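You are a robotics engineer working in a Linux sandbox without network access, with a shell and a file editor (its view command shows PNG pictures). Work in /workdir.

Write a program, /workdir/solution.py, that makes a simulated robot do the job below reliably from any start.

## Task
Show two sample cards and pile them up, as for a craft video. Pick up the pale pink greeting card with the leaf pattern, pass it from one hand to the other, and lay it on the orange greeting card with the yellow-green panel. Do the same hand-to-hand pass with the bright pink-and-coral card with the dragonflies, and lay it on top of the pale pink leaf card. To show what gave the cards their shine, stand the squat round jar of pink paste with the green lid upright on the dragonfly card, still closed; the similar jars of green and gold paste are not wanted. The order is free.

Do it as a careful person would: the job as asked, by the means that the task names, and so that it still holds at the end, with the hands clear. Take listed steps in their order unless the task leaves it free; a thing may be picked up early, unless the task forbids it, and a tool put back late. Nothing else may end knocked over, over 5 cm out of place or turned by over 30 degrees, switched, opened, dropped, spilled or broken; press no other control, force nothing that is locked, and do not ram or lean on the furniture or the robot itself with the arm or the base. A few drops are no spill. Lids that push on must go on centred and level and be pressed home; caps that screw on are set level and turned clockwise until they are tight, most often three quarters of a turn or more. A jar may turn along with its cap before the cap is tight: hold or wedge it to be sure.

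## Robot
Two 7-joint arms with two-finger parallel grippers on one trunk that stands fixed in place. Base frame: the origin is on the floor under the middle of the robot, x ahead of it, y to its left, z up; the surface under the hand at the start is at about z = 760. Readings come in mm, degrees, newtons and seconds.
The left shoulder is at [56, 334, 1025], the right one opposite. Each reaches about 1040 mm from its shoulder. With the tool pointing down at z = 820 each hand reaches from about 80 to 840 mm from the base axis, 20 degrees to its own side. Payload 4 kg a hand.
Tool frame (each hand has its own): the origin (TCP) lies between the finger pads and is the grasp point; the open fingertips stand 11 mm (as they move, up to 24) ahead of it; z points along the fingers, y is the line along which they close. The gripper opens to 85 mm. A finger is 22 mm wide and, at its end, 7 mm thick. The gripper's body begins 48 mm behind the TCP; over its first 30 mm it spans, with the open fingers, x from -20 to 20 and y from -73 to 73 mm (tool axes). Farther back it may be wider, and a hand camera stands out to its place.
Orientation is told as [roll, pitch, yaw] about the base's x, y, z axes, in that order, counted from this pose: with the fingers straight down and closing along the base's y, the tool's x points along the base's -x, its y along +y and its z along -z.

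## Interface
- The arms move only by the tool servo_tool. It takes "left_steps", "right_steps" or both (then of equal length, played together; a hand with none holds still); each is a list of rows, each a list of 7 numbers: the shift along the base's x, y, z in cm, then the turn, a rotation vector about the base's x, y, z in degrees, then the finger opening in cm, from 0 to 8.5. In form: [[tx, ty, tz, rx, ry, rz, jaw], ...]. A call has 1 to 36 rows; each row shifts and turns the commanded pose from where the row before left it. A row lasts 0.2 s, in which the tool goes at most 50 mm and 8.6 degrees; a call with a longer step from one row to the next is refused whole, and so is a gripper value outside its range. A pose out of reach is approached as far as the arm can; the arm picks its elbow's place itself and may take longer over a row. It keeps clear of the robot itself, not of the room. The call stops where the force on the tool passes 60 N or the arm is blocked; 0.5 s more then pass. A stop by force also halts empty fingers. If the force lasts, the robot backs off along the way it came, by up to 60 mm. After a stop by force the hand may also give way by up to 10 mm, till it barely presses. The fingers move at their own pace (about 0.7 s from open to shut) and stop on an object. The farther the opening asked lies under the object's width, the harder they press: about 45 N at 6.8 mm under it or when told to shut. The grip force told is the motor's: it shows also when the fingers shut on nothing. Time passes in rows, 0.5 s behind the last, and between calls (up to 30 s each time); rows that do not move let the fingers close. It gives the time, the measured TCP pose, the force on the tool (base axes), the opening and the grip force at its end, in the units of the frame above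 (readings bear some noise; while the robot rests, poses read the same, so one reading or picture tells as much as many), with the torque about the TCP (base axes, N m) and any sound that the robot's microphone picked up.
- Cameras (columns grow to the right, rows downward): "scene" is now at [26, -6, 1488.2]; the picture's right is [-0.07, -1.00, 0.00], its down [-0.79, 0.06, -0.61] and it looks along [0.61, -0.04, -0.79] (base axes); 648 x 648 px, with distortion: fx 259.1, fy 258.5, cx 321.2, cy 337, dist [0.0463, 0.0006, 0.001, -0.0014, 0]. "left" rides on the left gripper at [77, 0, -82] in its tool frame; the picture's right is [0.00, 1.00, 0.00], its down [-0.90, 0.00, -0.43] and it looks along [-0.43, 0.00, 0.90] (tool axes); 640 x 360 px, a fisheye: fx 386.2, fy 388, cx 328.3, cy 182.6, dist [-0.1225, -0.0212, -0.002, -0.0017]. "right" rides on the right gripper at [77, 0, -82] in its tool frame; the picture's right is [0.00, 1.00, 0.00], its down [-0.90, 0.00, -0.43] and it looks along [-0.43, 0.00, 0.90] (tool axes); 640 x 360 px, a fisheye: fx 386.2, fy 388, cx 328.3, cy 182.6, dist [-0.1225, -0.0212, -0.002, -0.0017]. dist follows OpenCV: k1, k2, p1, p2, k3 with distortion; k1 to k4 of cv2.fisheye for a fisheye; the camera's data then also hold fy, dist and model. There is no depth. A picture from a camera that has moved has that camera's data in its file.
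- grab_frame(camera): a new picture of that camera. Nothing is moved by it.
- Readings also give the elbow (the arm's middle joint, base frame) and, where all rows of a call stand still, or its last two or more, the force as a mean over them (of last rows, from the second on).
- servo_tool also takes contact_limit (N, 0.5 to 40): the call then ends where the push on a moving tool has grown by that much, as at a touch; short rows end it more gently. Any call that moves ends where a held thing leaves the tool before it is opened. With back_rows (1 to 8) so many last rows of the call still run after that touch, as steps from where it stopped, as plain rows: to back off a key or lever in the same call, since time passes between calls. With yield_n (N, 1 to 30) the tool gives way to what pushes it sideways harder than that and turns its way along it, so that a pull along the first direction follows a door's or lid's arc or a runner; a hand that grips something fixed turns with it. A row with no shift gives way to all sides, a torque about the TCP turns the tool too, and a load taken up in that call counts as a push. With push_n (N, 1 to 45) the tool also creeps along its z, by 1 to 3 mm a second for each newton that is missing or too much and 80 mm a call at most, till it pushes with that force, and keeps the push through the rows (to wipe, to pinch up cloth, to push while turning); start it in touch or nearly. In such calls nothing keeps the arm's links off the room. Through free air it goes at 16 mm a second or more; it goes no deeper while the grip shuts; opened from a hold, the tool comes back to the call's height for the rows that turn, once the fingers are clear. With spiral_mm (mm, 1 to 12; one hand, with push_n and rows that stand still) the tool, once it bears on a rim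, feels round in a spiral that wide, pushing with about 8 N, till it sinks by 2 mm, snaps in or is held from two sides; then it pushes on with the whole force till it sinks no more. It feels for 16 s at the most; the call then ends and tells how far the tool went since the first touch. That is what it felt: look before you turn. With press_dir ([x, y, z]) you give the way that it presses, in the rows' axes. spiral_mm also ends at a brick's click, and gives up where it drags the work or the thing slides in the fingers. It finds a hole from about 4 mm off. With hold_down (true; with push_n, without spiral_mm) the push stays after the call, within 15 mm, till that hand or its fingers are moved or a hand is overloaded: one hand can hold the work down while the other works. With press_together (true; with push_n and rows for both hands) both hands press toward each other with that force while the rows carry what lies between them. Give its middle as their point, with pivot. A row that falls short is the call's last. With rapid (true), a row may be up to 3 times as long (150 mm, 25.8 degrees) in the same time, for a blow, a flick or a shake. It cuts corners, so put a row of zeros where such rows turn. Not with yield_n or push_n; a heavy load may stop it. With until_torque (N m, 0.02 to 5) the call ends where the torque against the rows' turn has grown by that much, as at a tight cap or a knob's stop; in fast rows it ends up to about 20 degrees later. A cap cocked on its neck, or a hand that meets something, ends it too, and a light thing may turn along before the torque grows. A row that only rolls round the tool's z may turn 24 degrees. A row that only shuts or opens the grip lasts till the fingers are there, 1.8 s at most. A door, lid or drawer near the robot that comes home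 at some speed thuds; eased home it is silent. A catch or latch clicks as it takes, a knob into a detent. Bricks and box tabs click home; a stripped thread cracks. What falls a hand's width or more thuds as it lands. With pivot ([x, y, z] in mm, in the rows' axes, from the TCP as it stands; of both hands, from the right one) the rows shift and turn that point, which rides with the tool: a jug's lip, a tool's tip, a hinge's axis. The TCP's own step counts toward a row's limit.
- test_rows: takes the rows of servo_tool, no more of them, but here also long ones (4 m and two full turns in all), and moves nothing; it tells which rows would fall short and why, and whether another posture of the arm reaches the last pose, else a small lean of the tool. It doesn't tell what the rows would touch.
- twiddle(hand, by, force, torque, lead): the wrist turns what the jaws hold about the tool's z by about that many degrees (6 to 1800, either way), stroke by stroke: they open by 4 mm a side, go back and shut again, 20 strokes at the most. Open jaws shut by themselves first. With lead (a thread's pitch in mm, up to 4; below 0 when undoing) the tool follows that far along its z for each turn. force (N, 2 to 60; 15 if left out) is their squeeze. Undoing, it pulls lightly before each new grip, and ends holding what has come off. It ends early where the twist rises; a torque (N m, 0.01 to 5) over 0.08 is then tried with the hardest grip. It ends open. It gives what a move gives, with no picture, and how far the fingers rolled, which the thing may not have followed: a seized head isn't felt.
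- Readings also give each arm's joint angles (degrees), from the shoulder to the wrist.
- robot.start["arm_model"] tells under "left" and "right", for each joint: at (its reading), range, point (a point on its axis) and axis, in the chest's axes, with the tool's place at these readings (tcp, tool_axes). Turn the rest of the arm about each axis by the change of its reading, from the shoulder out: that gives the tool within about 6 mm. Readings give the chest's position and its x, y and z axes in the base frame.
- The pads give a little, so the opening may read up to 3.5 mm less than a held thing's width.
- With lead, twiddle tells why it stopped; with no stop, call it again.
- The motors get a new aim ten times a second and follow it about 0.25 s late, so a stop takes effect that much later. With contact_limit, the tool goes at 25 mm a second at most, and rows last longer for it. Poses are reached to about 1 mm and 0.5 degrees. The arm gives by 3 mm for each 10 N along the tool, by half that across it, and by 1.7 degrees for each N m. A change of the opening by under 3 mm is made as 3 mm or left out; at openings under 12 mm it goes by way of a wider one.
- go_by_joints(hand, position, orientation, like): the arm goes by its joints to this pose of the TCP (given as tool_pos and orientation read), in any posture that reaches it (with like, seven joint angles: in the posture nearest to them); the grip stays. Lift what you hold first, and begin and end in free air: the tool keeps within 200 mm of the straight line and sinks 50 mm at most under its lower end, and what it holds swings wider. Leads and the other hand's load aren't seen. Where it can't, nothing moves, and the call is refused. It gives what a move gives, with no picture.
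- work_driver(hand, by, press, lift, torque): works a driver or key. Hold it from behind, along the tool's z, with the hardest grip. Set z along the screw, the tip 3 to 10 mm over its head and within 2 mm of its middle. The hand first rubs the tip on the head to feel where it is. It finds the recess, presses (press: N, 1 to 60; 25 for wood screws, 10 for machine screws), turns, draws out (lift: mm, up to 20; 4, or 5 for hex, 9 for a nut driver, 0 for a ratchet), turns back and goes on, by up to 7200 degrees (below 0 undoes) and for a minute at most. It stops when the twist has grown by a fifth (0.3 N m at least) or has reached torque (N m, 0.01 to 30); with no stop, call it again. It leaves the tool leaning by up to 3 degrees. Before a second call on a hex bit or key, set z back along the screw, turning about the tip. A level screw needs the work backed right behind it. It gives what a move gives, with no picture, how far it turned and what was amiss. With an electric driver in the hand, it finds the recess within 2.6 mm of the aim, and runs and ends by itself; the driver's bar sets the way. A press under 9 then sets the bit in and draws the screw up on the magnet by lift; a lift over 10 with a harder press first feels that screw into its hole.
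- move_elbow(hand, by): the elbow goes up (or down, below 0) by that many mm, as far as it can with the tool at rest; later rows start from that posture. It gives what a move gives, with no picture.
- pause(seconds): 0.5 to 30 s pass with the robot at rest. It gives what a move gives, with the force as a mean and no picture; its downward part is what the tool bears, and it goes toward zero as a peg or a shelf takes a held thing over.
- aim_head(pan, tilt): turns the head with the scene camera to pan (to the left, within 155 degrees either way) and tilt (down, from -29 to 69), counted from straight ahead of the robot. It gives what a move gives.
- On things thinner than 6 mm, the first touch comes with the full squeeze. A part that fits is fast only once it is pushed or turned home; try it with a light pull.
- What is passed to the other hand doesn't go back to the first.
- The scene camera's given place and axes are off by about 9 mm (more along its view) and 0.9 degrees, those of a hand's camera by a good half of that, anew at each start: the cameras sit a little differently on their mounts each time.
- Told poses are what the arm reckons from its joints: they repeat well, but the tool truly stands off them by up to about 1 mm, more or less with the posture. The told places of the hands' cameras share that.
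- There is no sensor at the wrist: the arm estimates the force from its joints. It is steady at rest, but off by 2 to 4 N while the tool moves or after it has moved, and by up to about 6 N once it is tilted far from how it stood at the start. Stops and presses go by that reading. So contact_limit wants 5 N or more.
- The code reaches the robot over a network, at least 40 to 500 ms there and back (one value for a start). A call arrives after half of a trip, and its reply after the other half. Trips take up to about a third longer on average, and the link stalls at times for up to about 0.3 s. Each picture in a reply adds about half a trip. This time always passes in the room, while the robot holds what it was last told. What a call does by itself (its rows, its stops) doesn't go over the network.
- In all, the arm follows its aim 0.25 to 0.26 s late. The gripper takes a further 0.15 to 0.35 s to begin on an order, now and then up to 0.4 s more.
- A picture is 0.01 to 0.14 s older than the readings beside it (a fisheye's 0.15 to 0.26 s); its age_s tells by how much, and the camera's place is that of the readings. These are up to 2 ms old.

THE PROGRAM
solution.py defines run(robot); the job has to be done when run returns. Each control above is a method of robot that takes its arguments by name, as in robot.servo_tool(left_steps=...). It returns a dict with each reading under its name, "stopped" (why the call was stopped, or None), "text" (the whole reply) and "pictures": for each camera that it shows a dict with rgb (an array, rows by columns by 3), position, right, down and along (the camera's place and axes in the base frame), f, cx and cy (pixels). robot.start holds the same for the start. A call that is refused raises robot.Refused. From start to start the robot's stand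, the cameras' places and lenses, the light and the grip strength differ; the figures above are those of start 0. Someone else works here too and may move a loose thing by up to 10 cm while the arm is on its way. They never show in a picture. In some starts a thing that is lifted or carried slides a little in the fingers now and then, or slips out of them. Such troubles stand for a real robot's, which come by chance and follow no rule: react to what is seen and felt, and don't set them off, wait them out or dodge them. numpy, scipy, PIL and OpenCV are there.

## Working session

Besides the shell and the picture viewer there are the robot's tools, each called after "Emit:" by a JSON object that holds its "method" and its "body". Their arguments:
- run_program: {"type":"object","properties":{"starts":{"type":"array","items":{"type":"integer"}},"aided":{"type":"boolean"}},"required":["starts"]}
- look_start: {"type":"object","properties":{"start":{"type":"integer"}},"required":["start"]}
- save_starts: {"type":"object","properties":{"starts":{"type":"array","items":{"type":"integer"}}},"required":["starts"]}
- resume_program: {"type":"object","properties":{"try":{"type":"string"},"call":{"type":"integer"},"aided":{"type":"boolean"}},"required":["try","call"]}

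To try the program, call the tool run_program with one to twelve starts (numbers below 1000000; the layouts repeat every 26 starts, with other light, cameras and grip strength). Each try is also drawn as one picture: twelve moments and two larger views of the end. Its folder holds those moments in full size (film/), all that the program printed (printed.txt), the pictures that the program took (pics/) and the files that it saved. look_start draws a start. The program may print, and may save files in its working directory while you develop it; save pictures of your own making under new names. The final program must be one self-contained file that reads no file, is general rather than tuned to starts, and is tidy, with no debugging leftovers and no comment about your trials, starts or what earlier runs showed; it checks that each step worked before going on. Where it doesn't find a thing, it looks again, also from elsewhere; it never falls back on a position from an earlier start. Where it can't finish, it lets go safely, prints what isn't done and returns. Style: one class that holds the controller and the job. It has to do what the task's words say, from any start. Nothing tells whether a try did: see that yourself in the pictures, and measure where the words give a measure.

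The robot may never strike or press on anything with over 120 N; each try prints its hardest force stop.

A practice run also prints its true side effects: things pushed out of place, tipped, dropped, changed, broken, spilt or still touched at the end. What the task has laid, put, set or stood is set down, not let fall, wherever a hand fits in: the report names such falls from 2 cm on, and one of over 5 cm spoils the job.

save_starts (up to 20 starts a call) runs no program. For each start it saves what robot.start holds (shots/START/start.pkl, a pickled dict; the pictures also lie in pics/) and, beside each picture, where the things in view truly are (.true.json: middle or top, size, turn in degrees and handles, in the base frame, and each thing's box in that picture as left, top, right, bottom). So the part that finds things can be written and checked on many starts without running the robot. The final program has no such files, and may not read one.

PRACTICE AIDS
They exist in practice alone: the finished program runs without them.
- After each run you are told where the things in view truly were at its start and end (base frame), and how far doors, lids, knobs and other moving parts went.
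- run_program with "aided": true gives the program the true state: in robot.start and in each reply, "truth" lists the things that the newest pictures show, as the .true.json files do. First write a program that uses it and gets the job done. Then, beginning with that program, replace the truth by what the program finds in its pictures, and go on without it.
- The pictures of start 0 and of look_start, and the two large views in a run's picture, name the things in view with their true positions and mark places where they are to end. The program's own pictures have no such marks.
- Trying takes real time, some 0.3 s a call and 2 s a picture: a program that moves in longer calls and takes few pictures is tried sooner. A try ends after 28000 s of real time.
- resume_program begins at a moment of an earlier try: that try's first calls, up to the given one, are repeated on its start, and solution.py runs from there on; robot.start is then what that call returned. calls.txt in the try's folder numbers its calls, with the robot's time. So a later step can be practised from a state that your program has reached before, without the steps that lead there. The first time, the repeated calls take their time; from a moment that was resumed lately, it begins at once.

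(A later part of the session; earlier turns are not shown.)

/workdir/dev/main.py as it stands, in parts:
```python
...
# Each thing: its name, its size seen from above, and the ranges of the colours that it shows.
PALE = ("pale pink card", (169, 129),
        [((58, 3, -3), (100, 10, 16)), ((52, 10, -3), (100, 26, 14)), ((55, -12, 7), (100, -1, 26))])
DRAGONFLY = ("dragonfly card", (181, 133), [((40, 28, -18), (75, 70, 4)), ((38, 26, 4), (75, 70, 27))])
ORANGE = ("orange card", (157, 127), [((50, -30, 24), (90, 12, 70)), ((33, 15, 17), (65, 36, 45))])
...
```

Emit:
{"method": "run_program", "body": {"starts": [13,15,25], "aided": true}}

```text
start 13: the program ran to its end; ended at 190 s after 90 calls; force stops 0; side effects: none; picture: runs/011_start13/film.png
truly, at the start (base frame, mm): pale pink greeting card middle [450.0, -150.0, 857.0], turned -90.0 degrees; orange greeting card middle [727.0, 12.0, 767.0], turned -111.0 degrees; dragonfly greeting card middle [483.0, 82.0, 847.0], turned -90.0 degrees; pink mousse jar middle [857.0, -109.0, 784.0], turned -88.0 degrees; pale pink greeting card front middle [450.0, -150.0, 859.0], turned to -0.0 degrees (shut 0.0, open 178.0); dragonfly greeting card front middle [483.0, 82.0, 849.0], turned to -0.0 degrees (shut 0.0, open 178.0); gift box middle [480.0, -150.0, 808.0], turned -90.0 degrees; wooden card rack middle [480.0, 100.0, 803.0], turned -90.0 degrees; yellow blending tool middle [610.0, -255.0, 796.0], turned -90.0 degrees; wooden stamp middle [585.0, -355.0, 772.0], turned -82.0 degrees; pink blending tool middle [680.0, -255.0, 796.0], turned -90.0 degrees; wooden stamp middle [650.0, -340.0, 772.0], turned -96.0 degrees; coral dye pad lid middle [656.0, -144.0, 778.0], turned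 -66.0 degrees; pink dye pad lid middle [639.0, -107.0, 778.0], turned -66.0 degrees; coral dye ink pad middle [656.0, -144.0, 773.0], turned -66.0 degrees; pink dye ink pad middle [639.0, -107.0, 773.0], turned -66.0 degrees
truly, at the end (base frame, mm): orange greeting card middle [727.0, 12.0, 767.0], turned -111.0 degrees; dragonfly greeting card middle [723.0, 35.0, 772.0], turned -110.0 degrees; pink mousse jar middle [723.0, 35.0, 792.0], turned -88.0 degrees; pink blending tool middle [680.0, -255.0, 796.0], turned -90.0 degrees; yellow blending tool middle [610.0, -255.0, 796.0], turned -90.0 degrees; coral dye pad lid middle [656.0, -144.0, 778.0], turned -66.0 degrees; yellow pigment pad lid middle [769.0, -118.0, 815.0], turned -119.0 degrees; white blending tool middle [750.0, -252.0, 796.0], turned -90.0 degrees; pink dye pad lid middle [639.0, -107.0, 778.0], turned -66.0 degrees; yellow pigment ink pad middle [769.0, -118.0, 809.0], turned -119.0 degrees; pink dye ink pad middle [639.0, -107.0, 773.0], turned -66.0 degrees; red pigment pad lid middle [770.0, -116.0, 797.0], turned -114.0 degrees; red pigment ink pad middle [770.0, -116.0, 791.0], turned -114.0 degrees; green pigment pad lid middle [768.0, -113.0, 779.0], turned -112.0 degrees; wooden stamp middle [650.0, -340.0, 772.0], turned -96.0 degrees; green pigment ink pad middle [768.0, -113.0, 773.0], turned -112.0 degrees
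truly, parts that move: pale pink greeting card front turns from 0 (shut) to 178 (open) degrees: -0 at the start, -0 to -0 on the way, -0 at the end; dragonfly greeting card front turns from 0 (shut) to 178 (open) degrees: -0 at the start, -0 to -0 on the way, -0 at the end; leaf folder flap turns from 0 (shut) to 178 (open) degrees: -0 at the start, -0 to -0 on the way, -0 at the end; orange card flap turns from 0 (shut) to 178 (open) degrees: -0 at the start, -0 to -0 on the way, -0 at the end; flower folder flap turns from 0 (shut) to 178 (open) degrees: -0 at the start, -0 to -0 on the way, -0 at the end

start 15: the program ran to its end; ended at 200 s after 94 calls; force stops 0; side effects: none; picture: runs/011_start15/film.png
truly, at the start (base frame, mm): pale pink greeting card middle [450.0, -100.0, 857.0], turned -90.0 degrees; orange greeting card middle [727.0, 62.0, 767.0], turned -111.0 degrees; dragonfly greeting card middle [483.0, 132.0, 847.0], turned -90.0 degrees; pink mousse jar middle [857.0, -59.0, 784.0], turned -88.0 degrees; dragonfly greeting card front middle [483.0, 132.0, 849.0], turned to -0.0 degrees (shut 0.0, open 178.0); pale pink greeting card front middle [450.0, -100.0, 859.0], turned to -0.0 degrees (shut 0.0, open 178.0); gift box middle [480.0, -100.0, 808.0], turned -90.0 degrees; wooden card rack middle [480.0, 150.0, 803.0], turned -90.0 degrees; yellow blending tool middle [610.0, -205.0, 796.0], turned -90.0 degrees; wooden stamp middle [585.0, -305.0, 772.0], turned -82.0 degrees; pink blending tool middle [680.0, -205.0, 796.0], turned -90.0 degrees; wooden stamp middle [650.0, -290.0, 772.0], turned -96.0 degrees; coral dye pad lid middle [656.0, -94.0, 778.0], turned -66.0 degrees; coral dye ink pad middle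 [656.0, -94.0, 773.0], turned -66.0 degrees; pink dye pad lid middle [639.0, -57.0, 778.0], turned -66.0 degrees; pink dye ink pad middle [639.0, -57.0, 773.0], turned -66.0 degrees
truly, at the end (base frame, mm): pale pink greeting card middle [722.0, 68.0, 769.0], turned -109.0 degrees; orange greeting card middle [727.0, 62.0, 767.0], turned -111.0 degrees; dragonfly greeting card middle [721.0, 83.0, 772.0], turned -109.0 degrees; pink mousse jar middle [722.0, 84.0, 792.0], turned -88.0 degrees; pink blending tool middle [680.0, -205.0, 796.0], turned -90.0 degrees; yellow blending tool middle [610.0, -205.0, 796.0], turned -90.0 degrees; white blending tool middle [750.0, -202.0, 796.0], turned -90.0 degrees; coral dye pad lid middle [656.0, -94.0, 778.0], turned -66.0 degrees; wooden stamp middle [650.0, -290.0, 772.0], turned -96.0 degrees; wooden card rack middle [480.0, 150.0, 803.0], turned -90.0 degrees; coral dye ink pad middle [656.0, -94.0, 773.0], turned -66.0 degrees; yellow pigment pad lid middle [769.0, -68.0, 815.0], turned -119.0 degrees; wooden stamp middle [585.0, -305.0, 772.0], turned -82.0 degrees; punch lever middle [799.0, -290.0, 807.0], turned to -0.0 degrees (shut 0.0, open 15.0); yellow pigment ink pad middle [769.0, -68.0, 809.0], turned -119.0 degrees; pink dye pad lid middle [639.0, -57.0, 778.0], turned -66.0 degrees
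truly, parts that move: dragonfly greeting card front turns from 0 (shut) to 178 (open) degrees: -0 at the start, -0 to -0 on the way, -0 at the end; pale pink greeting card front turns from 0 (shut) to 178 (open) degrees: -0 at the start, -0 to -0 on the way, -0 at the end; leaf folder flap turns from 0 (shut) to 178 (open) degrees: -0 at the start, -0 to -0 on the way, -0 at the end; flower folder flap turns from 0 (shut) to 178 (open) degrees: -0 at the start, -0 to -0 on the way, -0 at the end; orange card flap turns from 0 (shut) to 178 (open) degrees: -0 at the start, -0 to -0 on the way, -0 at the end; punch lever turns from 0 (shut) to 15 (open) degrees: -0 at the start, -0 to -0 on the way, -0 at the end

start 25: the program ran to its end; ended at 166 s after 91 calls; force stops 0; side effects: none; picture: runs/011_start25/film.png
truly, at the start (base frame, mm): pale pink greeting card middle [450.0, -100.0, 857.0], turned -90.0 degrees; orange greeting card middle [727.0, 62.0, 767.0], turned -111.0 degrees; dragonfly greeting card middle [483.0, 132.0, 847.0], turned -90.0 degrees; pink mousse jar middle [857.0, -59.0, 784.0], turned -88.0 degrees; dragonfly greeting card front middle [483.0, 132.0, 849.0], turned to -0.0 degrees (shut 0.0, open 178.0); pale pink greeting card front middle [450.0, -100.0, 859.0], turned to -0.0 degrees (shut 0.0, open 178.0); wooden card rack middle [480.0, 150.0, 803.0], turned -90.0 degrees; gift box middle [480.0, -100.0, 808.0], turned -90.0 degrees; yellow blending tool middle [610.0, -205.0, 796.0], turned -90.0 degrees; leaf folder flap middle [707.0, 389.0, 769.0], turned to -0.0 degrees (shut 0.0, open 178.0); leaf embossing folder middle [707.0, 389.0, 767.0], turned -59.0 degrees; wooden stamp middle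 [585.0, -305.0, 772.0], turned -82.0 degrees; flower folder flap middle [739.0, 354.0, 774.0], turned to -0.0 degrees (shut 0.0, open 178.0); flower embossing folder middle [739.0, 354.0, 772.0], turned -68.0 degrees; orange card flap middle [685.0, 75.0, 768.0], turned to -0.0 degrees (shut 0.0, open 178.0); pink blending tool middle [680.0, -205.0, 796.0], turned -90.0 degrees
truly, at the end (base frame, mm): pale pink greeting card middle [724.0, 70.0, 769.0], turned -110.0 degrees; orange greeting card middle [727.0, 62.0, 767.0], turned -111.0 degrees; dragonfly greeting card middle [724.0, 91.0, 772.0], turned -111.0 degrees; pink mousse jar middle [724.0, 92.0, 792.0], turned -88.0 degrees; pink blending tool middle [680.0, -205.0, 796.0], turned -90.0 degrees; yellow blending tool middle [610.0, -205.0, 796.0], turned -90.0 degrees; white blending tool middle [750.0, -202.0, 796.0], turned -90.0 degrees; coral dye pad lid middle [656.0, -94.0, 778.0], turned -66.0 degrees; wooden stamp middle [650.0, -290.0, 772.0], turned -96.0 degrees; wooden card rack middle [480.0, 150.0, 803.0], turned -90.0 degrees; coral dye ink pad middle [656.0, -94.0, 773.0], turned -66.0 degrees; yellow pigment pad lid middle [769.0, -68.0, 815.0], turned -119.0 degrees; wooden stamp middle [585.0, -305.0, 772.0], turned -82.0 degrees; punch lever middle [799.0, -290.0, 807.0], turned to -0.0 degrees (shut 0.0, open 15.0); yellow pigment ink pad middle [769.0, -68.0, 809.0], turned -119.0 degrees; pink dye pad lid middle [639.0, -57.0, 778.0], turned -66.0 degrees
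truly, parts that move: dragonfly greeting card front turns from 0 (shut) to 178 (open) degrees: -0 at the start, -0 to -0 on the way, -0 at the end; pale pink greeting card front turns from 0 (shut) to 178 (open) degrees: -0 at the start, -0 to -0 on the way, -0 at the end; leaf folder flap turns from 0 (shut) to 178 (open) degrees: -0 at the start, -0 to -0 on the way, -0 at the end; flower folder flap turns from 0 (shut) to 178 (open) degrees: -0 at the start, -0 to -0 on the way, -0 at the end; orange card flap turns from 0 (shut) to 178 (open) degrees: -0 at the start, -0 to -0 on the way, -0 at the end; punch lever turns from 0 (shut) to 15 (open) degrees: -0 at the start, -0 to -0 on the way, -0 at the end
```

```bash
cd /workdir; grep -v "spot .* card" runs/011_start25/log.txt | sed -e 's/ O\[727, 62, 767\]y-21t0//; s/ J\[857, -59, 784\]y2t0//; s/ D\[483, 132, 847\]y0t0//; s/ P\[450, -100, 857\]y0t0//; s/pale pink card/P/; s/dragonfly card/D/' | cut -c1-200 | grep -vE "pic (left|right|scene)$"; grep -hE "calibrate|ink pads|PRINT|CRASH|NOTE|STOP" runs/011_start1[35]/log.txt | cut -c1-200
```

```text
#1 go_by 8.6 L[480,340,1040] g85.1 F1 q[-38,24,-54,88,20,78,162] 
== survey
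#2 servo 10.4 L[480,340,1040] g85.1 F1 q[-38,24,-54,88,20,78,162] R[480,-340,1040] g85.1 F4 q[-32,21,-42,88,14,77,168] 
#3 aim_h 11.5 
    spot jar of pink paste 0.67 (845.4 -64.5 820.0 y0.0)
#5 servo 17.1 L[413,145,1050] g85.1 F1 q[-12,21,-56,90,17,79,135] R[413,-118,1049] g85.1 F2 q[-2,20,-47,88,15,78,134] 
#8 servo 22.3 L[464,179,1039] g85.1 F1 q[-26,20,-39,94,-13,66,84] R[464,-151,1039] g85.1 F1 q[-17,18,-31,94,-17,65,84] 
#11 servo 26.1 L[462,146,1041] g85.1 F1 q[22,10,-9,98,11,59,-36] R[463,-117,1041] g85.1 F2 q[32,12,-2,96,10,60,-37] 
#14 servo 30.3 L[689,127,940] g85.1 F2 q[22,36,-1,85,22,34,-39] R[689,-137,940] g85.1 F2 q[25,35,4,86,16,33,-33] 
#17 servo 34.6 L[468,197,1035] g85.1 F2 q[29,17,15,88,-5,75,-103] R[467,-163,1035] g85.1 F1 q[38,19,22,86,-7,76,-105] 
#20 servo 37.6 L[484,270,991] g85.1 F3 q[-4,36,22,87,-45,96,-117] R[485,-237,990] g85.1 F3 q[3,36,28,89,-49,96,-117] 
    calibrate [859.  848.9 767. ] rms 0.70 [ 1.2  1.9 -9.4 -0.2 -0.3  0.1] [ 1.1  0.4  8.9  0.1  0.4 -0.3]
    calibrate [858.2 848.6 767.6] rms 0.60 [ 1.7  1.1 -8.9 -0.3 -0.4  0.1] [ 0.7 -0.1  8.8  0.   0.5 -0.3]
    spot jar of pink paste 0.84 (855.2 -57.0 805.0 y0.0)
    spot ink pads 0.36 (772.5 -74.3 800.0 y0.0)
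#23 servo 47.5 L[540,279,990] g85.1 F2 q[-17,43,18,97,-69,96,-109] R[541,-280,990] g85.1 F5 q[-14,44,24,97,-71,99,-108] 
== pick_up P right
#24 servo 49.9 L[425,51,1010] g85.1 F2 q[23,22,16,101,-49,71,-142] R[341,-245,856] g32.9 F5 q[-34,74,16,129,-64,95,-63] 
    match P () guess (449.8 -100.2 858.2 y0.0) -> (449.9 -100.7 858.2 y0.3) n18
#26 servo 52.3 R[372,-150,858] g32.9 F6 q[-22,76,6,134,-81,91,-60] 
    match P () guess (449.9 -100.7 858.2 y0.3) -> (449.8 -100.6 858.2 y0.1) n18
#28 servo 54.3 R[372,-151,858] g2.5 F6 q[-22,76,6,134,-81,91,-60] 
== hand_over P orange card
#29 servo 56.9 L[595,161,1058] g33.2 F3 q[1,42,16,66,-58,98,-143] R[372,-150,898] g2.5 F8 q[-22,68,6,138,-80,92,-63] 
#30 servo 59.9 R[538,-43,949] g2.5 F5 q[-4,56,-4,121,-111,86,-92] 
#31 pic left P[620, 1, 948]y-5t0
    match P () guess (620.1 0.3 950.6 y-4.9) -> (619.0 3.7 950.6 y-4.3) n12
#32 servo 62.1 L[569,141,951] g33.2 F3 q[-12,57,4,108,-94,92,-106] 
#33 servo 64.1 L[591,65,949] g33.2 F3 q[-4,57,0,106,-102,86,-106] 
#34 servo 65.8 L[591,65,949] g2.5 F3 q[-4,57,0,106,-102,86,-106] 
#35 servo 67.6 R[538,-43,949] g33.2 F7 q[-4,56,-4,121,-111,86,-92] 
#36 servo 70.5 R[595,-161,1059] g33.2 F2 q[-2,42,11,66,-56,96,-145] 
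== lay P orange card
#37 servo 73.6 L[739,204,921] g2.5 F3 q[-6,66,18,46,-72,92,-141] 
#38 servo 75.3 R[663,-58,993] g33.2 F4 q[16,47,18,54,-47,81,-164] 
#39 pic right P[752, 145, 884]y-22t35
    match orange card () guess (726.3 65.5 767.6 y-21.0) -> (727.8 65.5 767.6 y-21.7) n12
#40 servo 77.1 L[715,139,910] g2.5 F2 q[0,62,16,58,-72,85,-136] 
#41 pic right P[728, 79, 873]y-22t35
    match P () guess (726.9 81.0 877.3 y-21.7) -> (727.3 78.0 875.4 y-22.2) n13
#42 servo 78.9 L[715,141,857] g2.5 F2 q[1,66,17,60,-75,82,-131] 
#43 pic right P[729, 82, 821]y-22t35
    match P () guess (728.3 80.4 822.4 y-21.8) -> (727.8 80.2 822.1 y-21.7) n16
#44 servo 80.5 L[708,124,844] g2.5 F1 q[2,66,16,63,-76,80,-129] 
#45 servo 82.3 L[708,124,844] g33.2 F1 q[2,66,16,63,-75,80,-129] 
#46 servo 84.3 L[711,132,807] g33.2 F1 q[6,65,19,66,-73,72,-125] 
#47 servo 86.3 L[720,155,810] g33.2 F1 q[3,66,19,63,-72,74,-126] 
#48 servo 88.9 L[540,281,990] g33.2 F2 q[-17,43,20,97,-70,97,-109] 
#49 pic right P[724, 70, 770]y-20t1
    match P () guess (724.5 73.3 770.2 y-21.7) -> (723.8 70.4 770.2 y-20.8) n18
#50 servo 91.5 R[540,-281,990] g33.2 F4 q[-22,43,11,97,-67,92,-110] 
== pick_up D left
#51 servo 94.4 L[368,279,847] g33.2 F3 q[-38,73,13,122,-63,95,-72] R[456,-19,999] g33.2 F4 q[21,26,8,95,-47,68,-147] 
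#52 pic right P[724, 70, 770]y-20t1
    match D () guess (481.1 132.6 848.6 y0.0) -> (482.8 133.1 848.6 y-0.0) n12
#53 servo 96.8 L[399,185,848] g33.2 F3 q[-28,74,5,127,-77,90,-68] 
#54 pic right P[724, 70, 770]y-20t1
    match D () guess (482.8 133.1 848.6 y-0.0) -> (482.5 133.7 848.6 y0.1) n12
#55 servo 98.6 L[399,186,848] g2.9 F1 q[-28,74,5,127,-77,90,-68] 
== hand_over D P
#56 servo 101.9 L[398,185,887] g2.9 F1 q[-28,68,5,131,-77,90,-71] R[595,-160,1060] g33.2 F3 q[-3,42,10,66,-55,96,-146] 
#57 servo 105.0 L[541,59,948] g2.9 F3 q[-9,57,-6,111,-96,84,-101] 
#58 pic right P[724, 70, 770]y-20t1 D[621, -1, 948]y-5t1
    match D () guess (620.6 0.4 949.9 y-4.5) -> (620.0 -0.7 949.9 y-4.7) n12
#59 servo 107.3 R[574,-139,949] g33.2 F4 q[-15,58,-2,105,-90,88,-108] 
#60 servo 109.2 R[595,-60,949] g33.2 F6 q[-8,58,-6,103,-98,82,-108] 
#61 servo 111.0 R[595,-60,949] g2.9 F6 q[-8,58,-6,103,-98,82,-108] 
#62 servo 112.6 L[542,59,948] g32.9 F3 q[-9,57,-6,111,-95,84,-102] 
#63 servo 115.2 L[594,161,1059] g32.9 F2 q[-3,41,9,67,-55,95,-145] 
== lay D P
#64 servo 117.2 R[654,-39,925] g2.9 F6 q[10,40,0,103,-99,38,-129] 
#65 servo 118.5 L[659,206,996] g32.9 F1 q[3,46,17,57,-44,88,-152] 
#66 pic left P[724, 70, 770]y-20t1 D[691, 0, 889]y-21t35
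    match P () guess (723.8 70.4 770.2 y-20.8) -> (722.6 72.4 770.2 y-19.7) n12
#67 servo 120.7 R[692,66,916] g2.9 F5 q[19,47,-2,88,-95,30,-142] 
#68 pic left P[724, 70, 770]y-20t1 D[728, 105, 879]y-20t35
    match D () guess (728.5 107.1 881.2 y-19.9) -> (726.1 107.8 881.3 y-20.5) n7
#69 servo 122.5 R[696,64,861] g2.9 F4 q[18,53,-3,88,-103,31,-131] 
#70 pic left P[724, 70, 770]y-20t1 D[731, 103, 825]y-20t35
    match D () guess (728.9 105.7 826.7 y-19.9) -> (729.1 105.3 827.0 y-19.9) n10
#71 servo 124.1 R[688,46,848] g2.9 F6 q[16,53,-2,91,-105,34,-127] 
#72 servo 125.7 R[688,46,848] g32.9 F6 q[16,53,-2,90,-105,34,-127] 
#73 servo 127.7 R[685,36,808] g32.9 F3 q[20,54,2,87,-91,27,-143] 
#74 servo 129.7 R[676,13,812] g32.9 F4 q[18,52,2,91,-92,28,-139] 
#75 servo 132.7 R[539,-280,991] g32.9 F2 q[-30,42,-1,97,-62,86,-114] 
#76 pic left P[724, 70, 770]y-20t0 D[723, 90, 772]y-21t0
    match D () guess (717.6 76.4 772.8 y-19.7) -> (722.5 90.3 772.8 y-21.2) n13
#77 servo 134.7 L[540,280,990] g32.9 F2 q[-25,43,7,97,-65,90,-111] 
== stand_jar D
#78 servo 140.8 R[650,-200,1001] g85.1 F3 q[1,30,-20,80,16,52,-14] 
== take_jar right
#79 test every row is in reach
#80 servo 142.8 R[784,-72,929] g85.1 F3 q[16,48,-12,66,24,35,-25] 
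#81 pic right P[724, 70, 770]y-20t0 D[723, 90, 772]y-21t0
    spot jar of pink paste 0.86 (857.9 -59.1 805.0 y0.0)
#82 servo 144.6 R[828,-63,850] g85.1 F4 q[17,59,-10,57,24,32,-25] 
#83 pic right P[724, 70, 770]y-20t0 D[723, 90, 772]y-21t0
    spot jar of pink paste 0.86 (857.5 -59.2 805.0 y0.0)
#84 servo 147.8 R[857,-60,799] g85.1 F3 q[17,67,-10,49,24,32,-23] 
#85 servo 149.6 R[857,-60,799] g68.4 F2 q[17,67,-10,48,24,33,-23] 
#86 servo 154.8 R[723,90,838] g68.4 F3 q[38,57,0,63,28,32,-46] 
#87 servo 158.2 R[724,92,807] g68.4 F4 q[39,60,2,63,29,28,-48] 
#88 servo 160.6 R[724,92,808] g85.1 F2 q[39,60,2,63,29,28,-48] 
#89 servo 163.4 R[650,75,988] g85.1 F3 q[40,39,-2,71,25,43,-44] 
#90 pic right P[724, 70, 769]y-20t0 D[724, 91, 772]y-21t0 J[724, 92, 792]y2t0
    spot jar of pink paste 0.80 (724.8 92.5 812.8 y0.0)
#91 servo 165.7 R[650,-200,1000] g85.1 F2 q[4,29,-14,81,11,51,-10] 
    calibrate [859.  849.3 767.8] rms 0.60 [ 4.1  0.5 -4.3 -0.3 -0.3 -0.2] [ 2.9 -0.8 -2.   0.1 -0.4  0.2]
    calibrate [859.  849.3 768. ] rms 0.52 [ 3.9  0.7 -4.3 -0.2 -0.3 -0.2] [ 2.9 -0.7 -2.1  0.1 -0.4  0.2]
    spot ink pads 0.36 (772.9 -126.9 800.4 y0.0)
#86 servo 181.5 R[722,35,808] g68.4 F1 q[34,56,1,73,31,23,-48] STOP stopped in row 14 (right hand): the force on the tool changed by as much as was asked; the commanded pose now lies on the row's line
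    calibrate [858.1 849.4 767.7] rms 0.64 [-2.8  1.3  9.7  0.  -0.3 -0.3] [-3.1  2.2 -7.3 -0.6  0.4 -0.3]
    calibrate [858.  849.1 767.2] rms 0.56 [-2.9  1.4  9.9  0.  -0.3 -0.3] [-3.2  1.7 -6.8 -0.7  0.4 -0.4]
    spot ink pads 0.36 (760.8 -54.7 799.6 y0.0)
#90 servo 191.2 R[723,83,808] g68.4 F2 q[39,59,4,65,23,28,-44] STOP stopped in row 15 (right hand): the force on the tool changed by as much as was asked; the commanded pose now lies on the row's line
```

View /workdir/runs/011_start13/film.png

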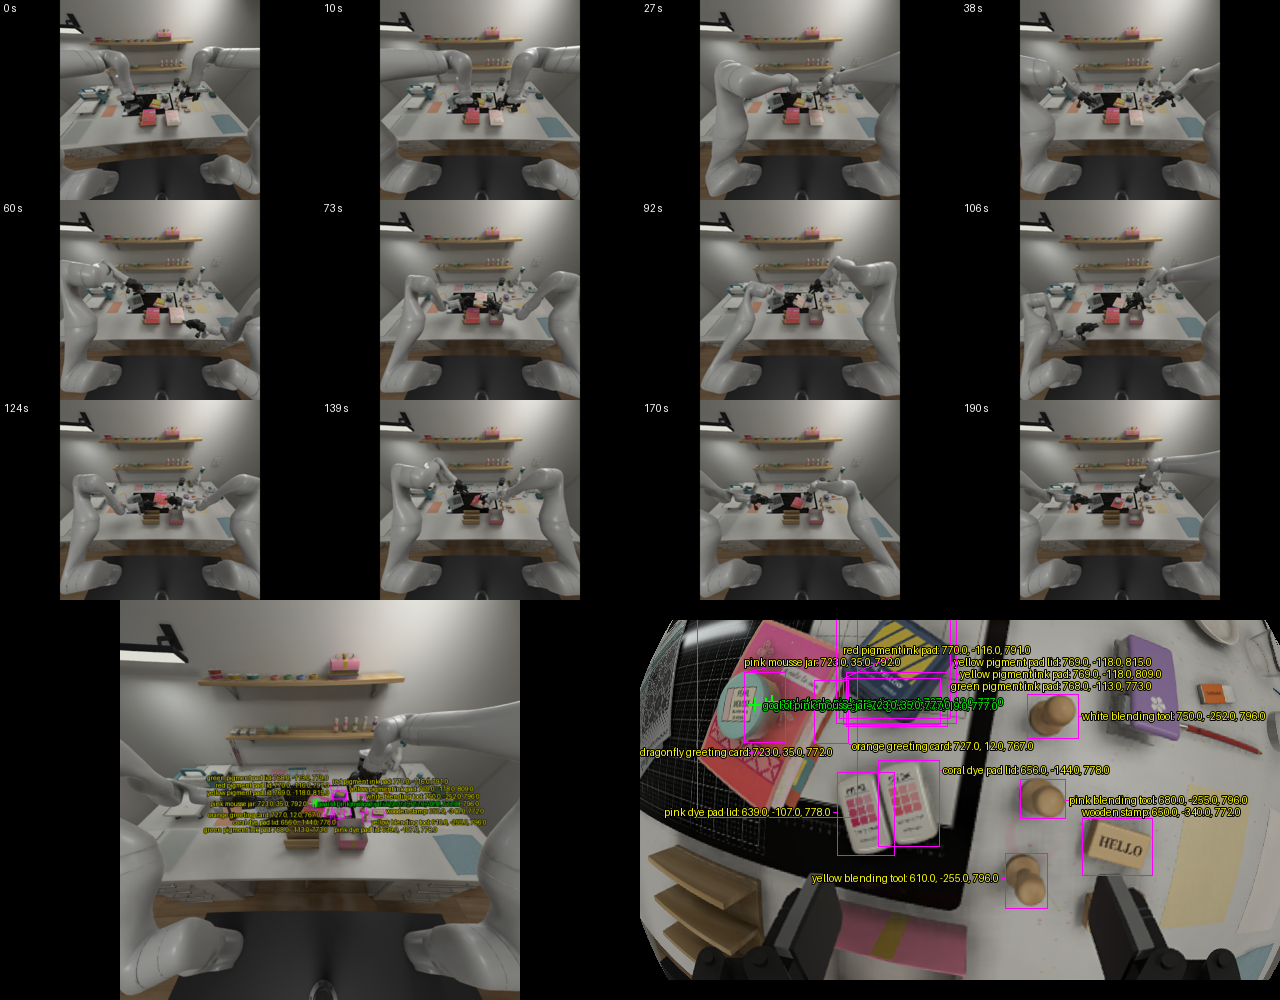

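```bash
cd /workdir; wc -l dev/main.py dev/trace.py dev/mock.py; sed -n 1,330p dev/main.py
```

```text
  661 dev/main.py
   51 dev/trace.py
  103 dev/mock.py
  815 total
"""Pass two cards from hand to hand, pile them on the orange card and stand the pink jar on top.

Lengths are in mm, angles in degrees and colours in CIE Lab. A pose is a pair of a position and
a rotation matrix in the base frame. A card's frame sits in the middle of its face, with x along
the long side, away from the robot, and z out of the face.
"""
from types import SimpleNamespace

import cv2
import numpy as np
from scipy.optimize import least_squares
from scipy.spatial.transform import Rotation

HANDS = ("left", "right")
OTHER = {"left": "right", "right": "left"}
SIDE = {"left": 1, "right": -1}
TRIES = 4

TABLE = 760
TOOL_DOWN = np.diag([-1.0, 1.0, -1.0])
ELBOW_UP = [0, 30, -30, 85, 15, 75, 140]
CAMERA_AT = np.array([77.0, 0.0, -82.0])
CAMERA_TILT = 25.5
FINGER_AHEAD, FINGER_WIDTH, FINGER_THICK = 24, 22, 7.5
JAWS_CARD, JAWS_WIDE = 33, 85

CARD_THICK = 2.6
JAR_HEIGHT = 40
JAR_LIFT = 39
LAY_TILT = 35
SHOW_AT = np.array([620.0, 0.0, TABLE + 190.0])
PATCH = 15

# Each thing: its name, its size seen from above, and the ranges of the colours that it shows.
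PALE = ("pale pink card", (169, 129),
        [((58, 3, -3), (100, 10, 16)), ((52, 10, -3), (100, 26, 14)), ((55, -12, 7), (100, -1, 26))])
DRAGONFLY = ("dragonfly card", (181, 133), [((40, 28, -18), (75, 70, 4)), ((38, 26, 4), (75, 70, 27))])
ORANGE = ("orange card", (157, 127), [((50, -30, 24), (90, 12, 70)), ((33, 15, 17), (65, 36, 45))])
JAR = ("jar of pink paste", (67, 67), [((40, -24, -5), (85, -6, 6))])
INK_PADS = ("ink pads", (86, 86), [((8, -4, -22), (45, 5, -5))])
PINK_LABEL = ((40, 3, -4), (85, 16, 7))


def turn(axis, angle):
    return Rotation.from_euler(axis, angle, degrees=True).as_matrix()


def heading(vector):
    return np.degrees(np.arctan2(vector[1], vector[0]))


def pointing(azimuth, pitch, roll=0):
    """Tool axes with the fingers at this azimuth and pitch; with no roll the camera is on top."""
    return turn("z", azimuth) @ turn("y", pitch - 90) @ TOOL_DOWN @ turn("z", 180 + roll)


def level(z):
    return np.array([0.0, 0.0, z]), np.eye(3)


def chain(first, second):
    return first[0] + first[1] @ second[0], first[1] @ second[1]


def inverse(pose):
    return -pose[1].T @ pose[0], pose[1].T


def slid(pose, along=0, across=0, angle=0):
    """The pose shifted and turned in its own plane."""
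    return chain(pose, (np.array([along, across, 0.0]), turn("z", angle)))


def shifted(pose, shift):
    return pose[0] + shift, pose[1]


def backed(pose, distance, rise=0):
    """The tool pose drawn back along the fingers, and raised."""
    return shifted(pose, np.array([0, 0, rise]) - distance * pose[1][:, 2])


def apart(first, second):
    return np.linalg.norm(first[0] - second[0])


def aimed(target, distance, axes):
    """The tool pose with these axes whose camera looks at the target from that far."""
    sight = axes @ turn("y", -CAMERA_TILT)[:, 2]
    return target - distance * sight - axes @ CAMERA_AT, axes


def balanced_lab(rgb):
    """The picture in Lab, with its greys made neutral and brought to one brightness."""
    image = cv2.GaussianBlur(rgb.astype(np.float32), (0, 0), 0.6)
    pixels = image[::3, ::3].reshape(-1, 3)
    pixels = pixels[(pixels.min(1) > 50) & (pixels.max(1) < 250)]
    cast, brightness = np.ones(3), 160
    for width in (0.25, 0.12, 0.06):
        tint = np.log(pixels / cast)
        tint -= tint.mean(1, keepdims=True)
        grey = np.abs(tint).max(1) < width
        if grey.sum() > 200:
            cast = cast * np.exp(np.median(tint[grey], axis=0))
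            brightness = np.percentile(pixels[grey].mean(1), 70)
    image = np.clip(image / cast * (160 / brightness) / 255, 0, 1)
    return cv2.cvtColor(image.astype(np.float32), cv2.COLOR_RGB2Lab)


def stencil(thing, yaw, step, grow):
    """A soft mask of the thing's outline, grown all round."""
    count = int((np.hypot(*thing.size) / 2 + 20) / step)
    x, y = np.mgrid[-count:count + 1, -count:count + 1] * step
    if thing.round:
        outside, softness = np.hypot(x, y) - thing.size[0] / 2, 4
    else:
        local = np.stack([x, y], -1) @ turn("z", yaw)[:2, :2]
        outside, softness = (np.abs(local) - thing.size / 2).max(-1), 10
    return np.clip((grow - outside) / softness + 0.5, 0, 1).astype(np.float32)


def peak(scores):
    """The best place in a map of scores, counted from its middle, and the score there."""
    i, j = np.unravel_index(scores.argmax(), scores.shape)
    if not (0 < i < scores.shape[0] - 1 and 0 < j < scores.shape[1] - 1):
        return 0.0, 0.0, 0.0
    di, dj = [(a - c) / (2 * (a - 2 * b + c) - 1e-9)
              for a, b, c in (scores[i - 1:i + 2, j], scores[i, j - 1:j + 2])]
    return i + di - scores.shape[0] // 2, j + dj - scores.shape[1] // 2, scores[i, j]


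class CardShow:
    """The controller and the job. A step that fails raises RuntimeError."""

    def __init__(self, robot):
        self.robot = robot
        self.now = robot.start
        self.jaws = dict.fromkeys(HANDS, JAWS_WIDE)
        self.mounts = {camera: np.zeros(6) for camera in HANDS + ("scene",)}
        self.pale, self.dragonfly, self.orange, self.jar, self.pads = [
            SimpleNamespace(name=name, size=np.array(size, float), round=size[0] == size[1],
                            colours=colours, pose=None, hand=None, in_hand=None)
            for name, size, colours in (PALE, DRAGONFLY, ORANGE, JAR, INK_PADS)]

    # Arms

    def pose(self, hand):
        axes = Rotation.from_euler("xyz", self.now[hand + "_orientation"], degrees=True).as_matrix()
        return np.array(self.now[hand + "_tool_pos"], float), axes @ TOOL_DOWN

    def rows(self, hand, way, stride, swing=8):
        """Rows that take the tool through the poses of the way, so many mm and degrees a row."""
        rows, last = [], self.pose(hand)
        for pose in way:
            shift = pose[0] - last[0]
            twist = Rotation.from_matrix(pose[1] @ last[1].T).as_rotvec(degrees=True)
            count = int(max(np.linalg.norm(shift) / stride, np.linalg.norm(twist) / swing)) + 1
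            rows += [(shift / count / 10).tolist() + (twist / count).tolist() + [self.jaws[hand] / 10]] * count
            last = pose
        return rows

    def move(self, ways, stride=40, **limits):
        """Move one hand or both along their ways. Only a move with a limit may be stopped."""
        rows = {hand: self.rows(hand, way, stride) for hand, way in ways.items()}
        count = max(map(len, rows.values())) + 1
        for hand, own in rows.items():
            own += [[0.0] * 6 + [self.jaws[hand] / 10]] * (count - len(own))
        for first in range(0, count, 36):
            steps = {hand + "_steps": own[first:first + 36] for hand, own in rows.items()}
            self.now = self.robot.servo_tool(**steps, **limits)
            if self.now["stopped"]:
                break
        if self.now["stopped"] and not limits:
            raise RuntimeError(self.now["stopped"])

    def in_reach(self, hand, way):
        rows = self.rows(hand, way, 1000, 180)
        return "every row is in reach" in self.robot.test_rows(**{hand + "_steps": rows})["text"]

    def grip(self, hand, opening):
        """Send the fingers to this opening and tell the gap that they come to."""
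        self.jaws[hand] = opening
        self.now = self.robot.servo_tool(**{hand + "_steps": [[0.0] * 6 + [opening / 10]] * 3})
        return self.now[hand + "_finger_gap"]

    @staticmethod
    def resting(hand):
        side = SIDE[hand]
        return np.array([540, 280 * side, TABLE + 230.0]), pointing(-80 * side, 20, 105 * side)

    @staticmethod
    def watching(hand, target, azimuth=70, pitch=40, distance=320):
        """A pose from which the hand's camera looks at the target from the hand's own side."""
        side = SIDE[hand]
        axes = pointing(-azimuth * side, pitch, (85 + pitch) * side) @ turn("y", CAMERA_TILT)
        return aimed(target, distance, axes)

    # Cameras

    def look(self, camera):
        picture = self.robot.grab_frame(camera=camera)["pictures"][camera]
        u, _, vt = np.linalg.svd(np.array([picture[axis] for axis in ("right", "down", "along")], float).T)
        lens = [[picture["f"], 0, picture["cx"]], [0, picture["fy"], picture["cy"]], [0, 0, 1]]
        return SimpleNamespace(camera=camera, lab=balanced_lab(np.asarray(picture["rgb"])),
                               told=(np.array(picture["position"], float), u @ vt),
                               lens=np.array(lens, float), dist=np.array(picture["dist"], float),
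                               fisheye=picture["model"] == "fisheye")

    def eye(self, view):
        """The pose of the view's camera, with the error of its mount taken out."""
        mount = self.mounts[view.camera]
        return chain(view.told, (mount[:3], Rotation.from_rotvec(mount[3:], degrees=True).as_matrix()))

    def project(self, view, points):
        """The pixels that show these points; those far off the axis are put outside the picture."""
        place, axes = self.eye(view)
        local, k = (points - place) @ axes, view.dist
        off_axis = np.hypot(local[..., 0], local[..., 1]) + 1e-9
        angle = np.minimum(np.arctan2(off_axis, local[..., 2]), 1.15)
        if view.fisheye:
            radius = angle * np.polyval([k[3], k[2], k[1], k[0], 1], angle ** 2)
        else:
            radius = np.tan(angle) * np.polyval([k[4], k[1], k[0], 1], np.tan(angle) ** 2)
        pixels = local[..., :2] * (radius / off_axis)[..., None] * np.diag(view.lens)[:2] + view.lens[:2, 2]
        return np.where(angle[..., None] < 1.15, pixels, -99).astype(np.float32)

    def hit(self, view, pixels, plane):
        """The points where the rays of a hand camera's pixels meet the plane of a pose."""
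        place, axes = self.eye(view)
        flat = cv2.fisheye.undistortPoints(np.reshape(pixels, (-1, 1, 2)).astype(float), view.lens, view.dist[:4])
        rays = np.column_stack([flat[:, 0], np.ones(len(flat))]) @ axes.T
        normal = plane[1][:, 2]
        return place + rays * ((plane[0] - place) @ normal / (rays @ normal))[:, None]

    def flatten(self, view, image, pose, half, step=1):
        """The image as it lies on the plane of the pose: rows along its x, columns along its y."""
        along, across = [np.arange(-round(size / step), round(size / step) + 1) * step for size in half]
        points = pose[0] + along[:, None, None] * pose[1][:, 0] + across[None, :, None] * pose[1][:, 1]
        return np.atleast_3d(cv2.remap(image, self.project(view, points), None, cv2.INTER_LINEAR))

    # Finding things

    def spot(self, view, thing, middle, half, heights, step, yaws=range(-90, 90, 10)):
        """The score and the pose of the level outline that the thing's colours fill best."""
        masks = np.dstack([cv2.inRange(view.lab, *colour) / np.float32(255) for colour in thing.colours])
        kernels = {}
        for yaw in [0] if thing.round else yaws:
            inside = stencil(thing, yaw, step, 0)
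            around = stencil(thing, yaw, step, 12) - inside
            if thing.round:
                inside -= stencil(thing, yaw, step, -10)
            kernels[yaw] = inside / inside.sum() - around / around.sum()
        best = (-1, None)
        for z in heights:
            origin = np.array([middle[0], middle[1], z])
            flat = self.flatten(view, masks, (origin, np.eye(3)), half, step)
            shares = np.atleast_3d(cv2.blur(flat, (int(thing.size[0] / step),) * 2))
            all_there = np.clip(shares.min(2) / 0.025, 0, 1)
            for yaw, kernel in kernels.items():
                scores = cv2.filter2D(flat.max(2), -1, kernel, borderType=cv2.BORDER_CONSTANT) * all_there
                x, y, score = peak(scores)
                if score > best[0]:
                    best = score, (origin + [x * step, y * step, 0], turn("z", yaw))
        return best

    def search(self, thing, heights, view=None):
        """Find the thing roughly, anywhere on the table, turning the head if it isn't in sight."""
        for pan in (0, 30, -30):
            if view is None:
                self.now = self.robot.aim_head(pan=pan, tilt=48)
                view = self.look("scene")
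            score, pose = self.spot(view, thing, (680, 0), (420, 700), heights, 4)
            if score > 0.45:
                thing.pose = pose
                return view
            view = None
        raise RuntimeError(f"the {thing.name} is not to be seen")

    def learn(self, view, card):
        """Keep patches of the card's print, by which it is followed from now on."""
        half = np.floor(card.size / 2 - 3)
        image = cv2.GaussianBlur(self.flatten(view, view.lab, card.pose, half), (0, 0), 0.8)
        inside = np.zeros(image.shape[:2], np.uint8)
        inside[PATCH:-PATCH, PATCH:-PATCH] = 1
        contrast = cv2.GaussianBlur(image[..., 0] - image[..., 1], (0, 0), 1.5)
        corners = cv2.goodFeaturesToTrack(contrast, 20, 0.002, 19, mask=inside, blockSize=PATCH)
        corners = corners[:, 0, ::-1].astype(int)
        card.marks = corners - half
        card.patches = [image[i - PATCH:i + PATCH + 1, j - PATCH:j + PATCH + 1] for i, j in corners]

    def likeness(self, view, card, pose, reach, step):
        """For each patch, how well it fits at each shift from where the pose would have it."""
        half, span = np.floor(card.size / 2) + reach, reach + PATCH
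        image = cv2.GaussianBlur(self.flatten(view, view.lab, pose, half), (0, 0), 0.8)
        maps = [cv2.matchTemplate(image[i - span:i + span + 1:step, j - span:j + span + 1:step].copy(),
                                  patch[::step, ::step].copy(), cv2.TM_CCOEFF_NORMED)
                for (i, j), patch in zip((card.marks + half).astype(int), card.patches)]
        return np.nan_to_num(np.array(maps))

    def match(self, view, card, pose, reach=30, swing=8, slack=2.5):
        """Find the card's print near the pose and in its plane; None if too few patches agree."""
        votes = []
        for angle in range(-swing, swing + 1, 4):
            maps = np.clip(self.likeness(view, card, slid(pose, angle=angle), reach, 2), 0, 1)
            along, across, score = peak(cv2.GaussianBlur((maps ** 3).mean(0), (0, 0), 0.8))
            votes.append((score, slid(slid(pose, angle=angle), 2 * along, 2 * across)))
        pose = max(votes, key=lambda vote: vote[0])[1]
        for _ in range(2):
            peaks = np.array([peak(scores) for scores in self.likeness(view, card, pose, 7, 1)])
            found, good = card.marks + peaks[:, :2], peaks[:, 2] > 0.6
            if good.sum() < 5:
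                return None

            def misfit(change):
                return card.marks @ turn("z", change[2])[:2, :2].T + change[:2] - found

            fit = least_squares(lambda change: misfit(change)[good].ravel(), np.zeros(3), loss="cauchy").x
            good &= np.linalg.norm(misfit(fit), axis=1) < slack
            pixels = self.project(view, pose[0] + found @ pose[1][:, :2].T)
            pose = slid(pose, *fit)
        return SimpleNamespace(view=view, pose=pose, pixels=pixels, good=good) if good.sum() >= 5 else None

    def calibrate(self, views, cards, slack):
        """Fit the hand cameras' mounts and the cards' heights so that all views agree.

        Returns the heights and how far the views still disagree.
        """
        matches = [[self.match(view, card, card.pose, 44, 4, slack) for view in views] for card in cards]
        matches = [[match for match in own if match] for own in matches]
        if min(map(len, matches)) < 3:
```

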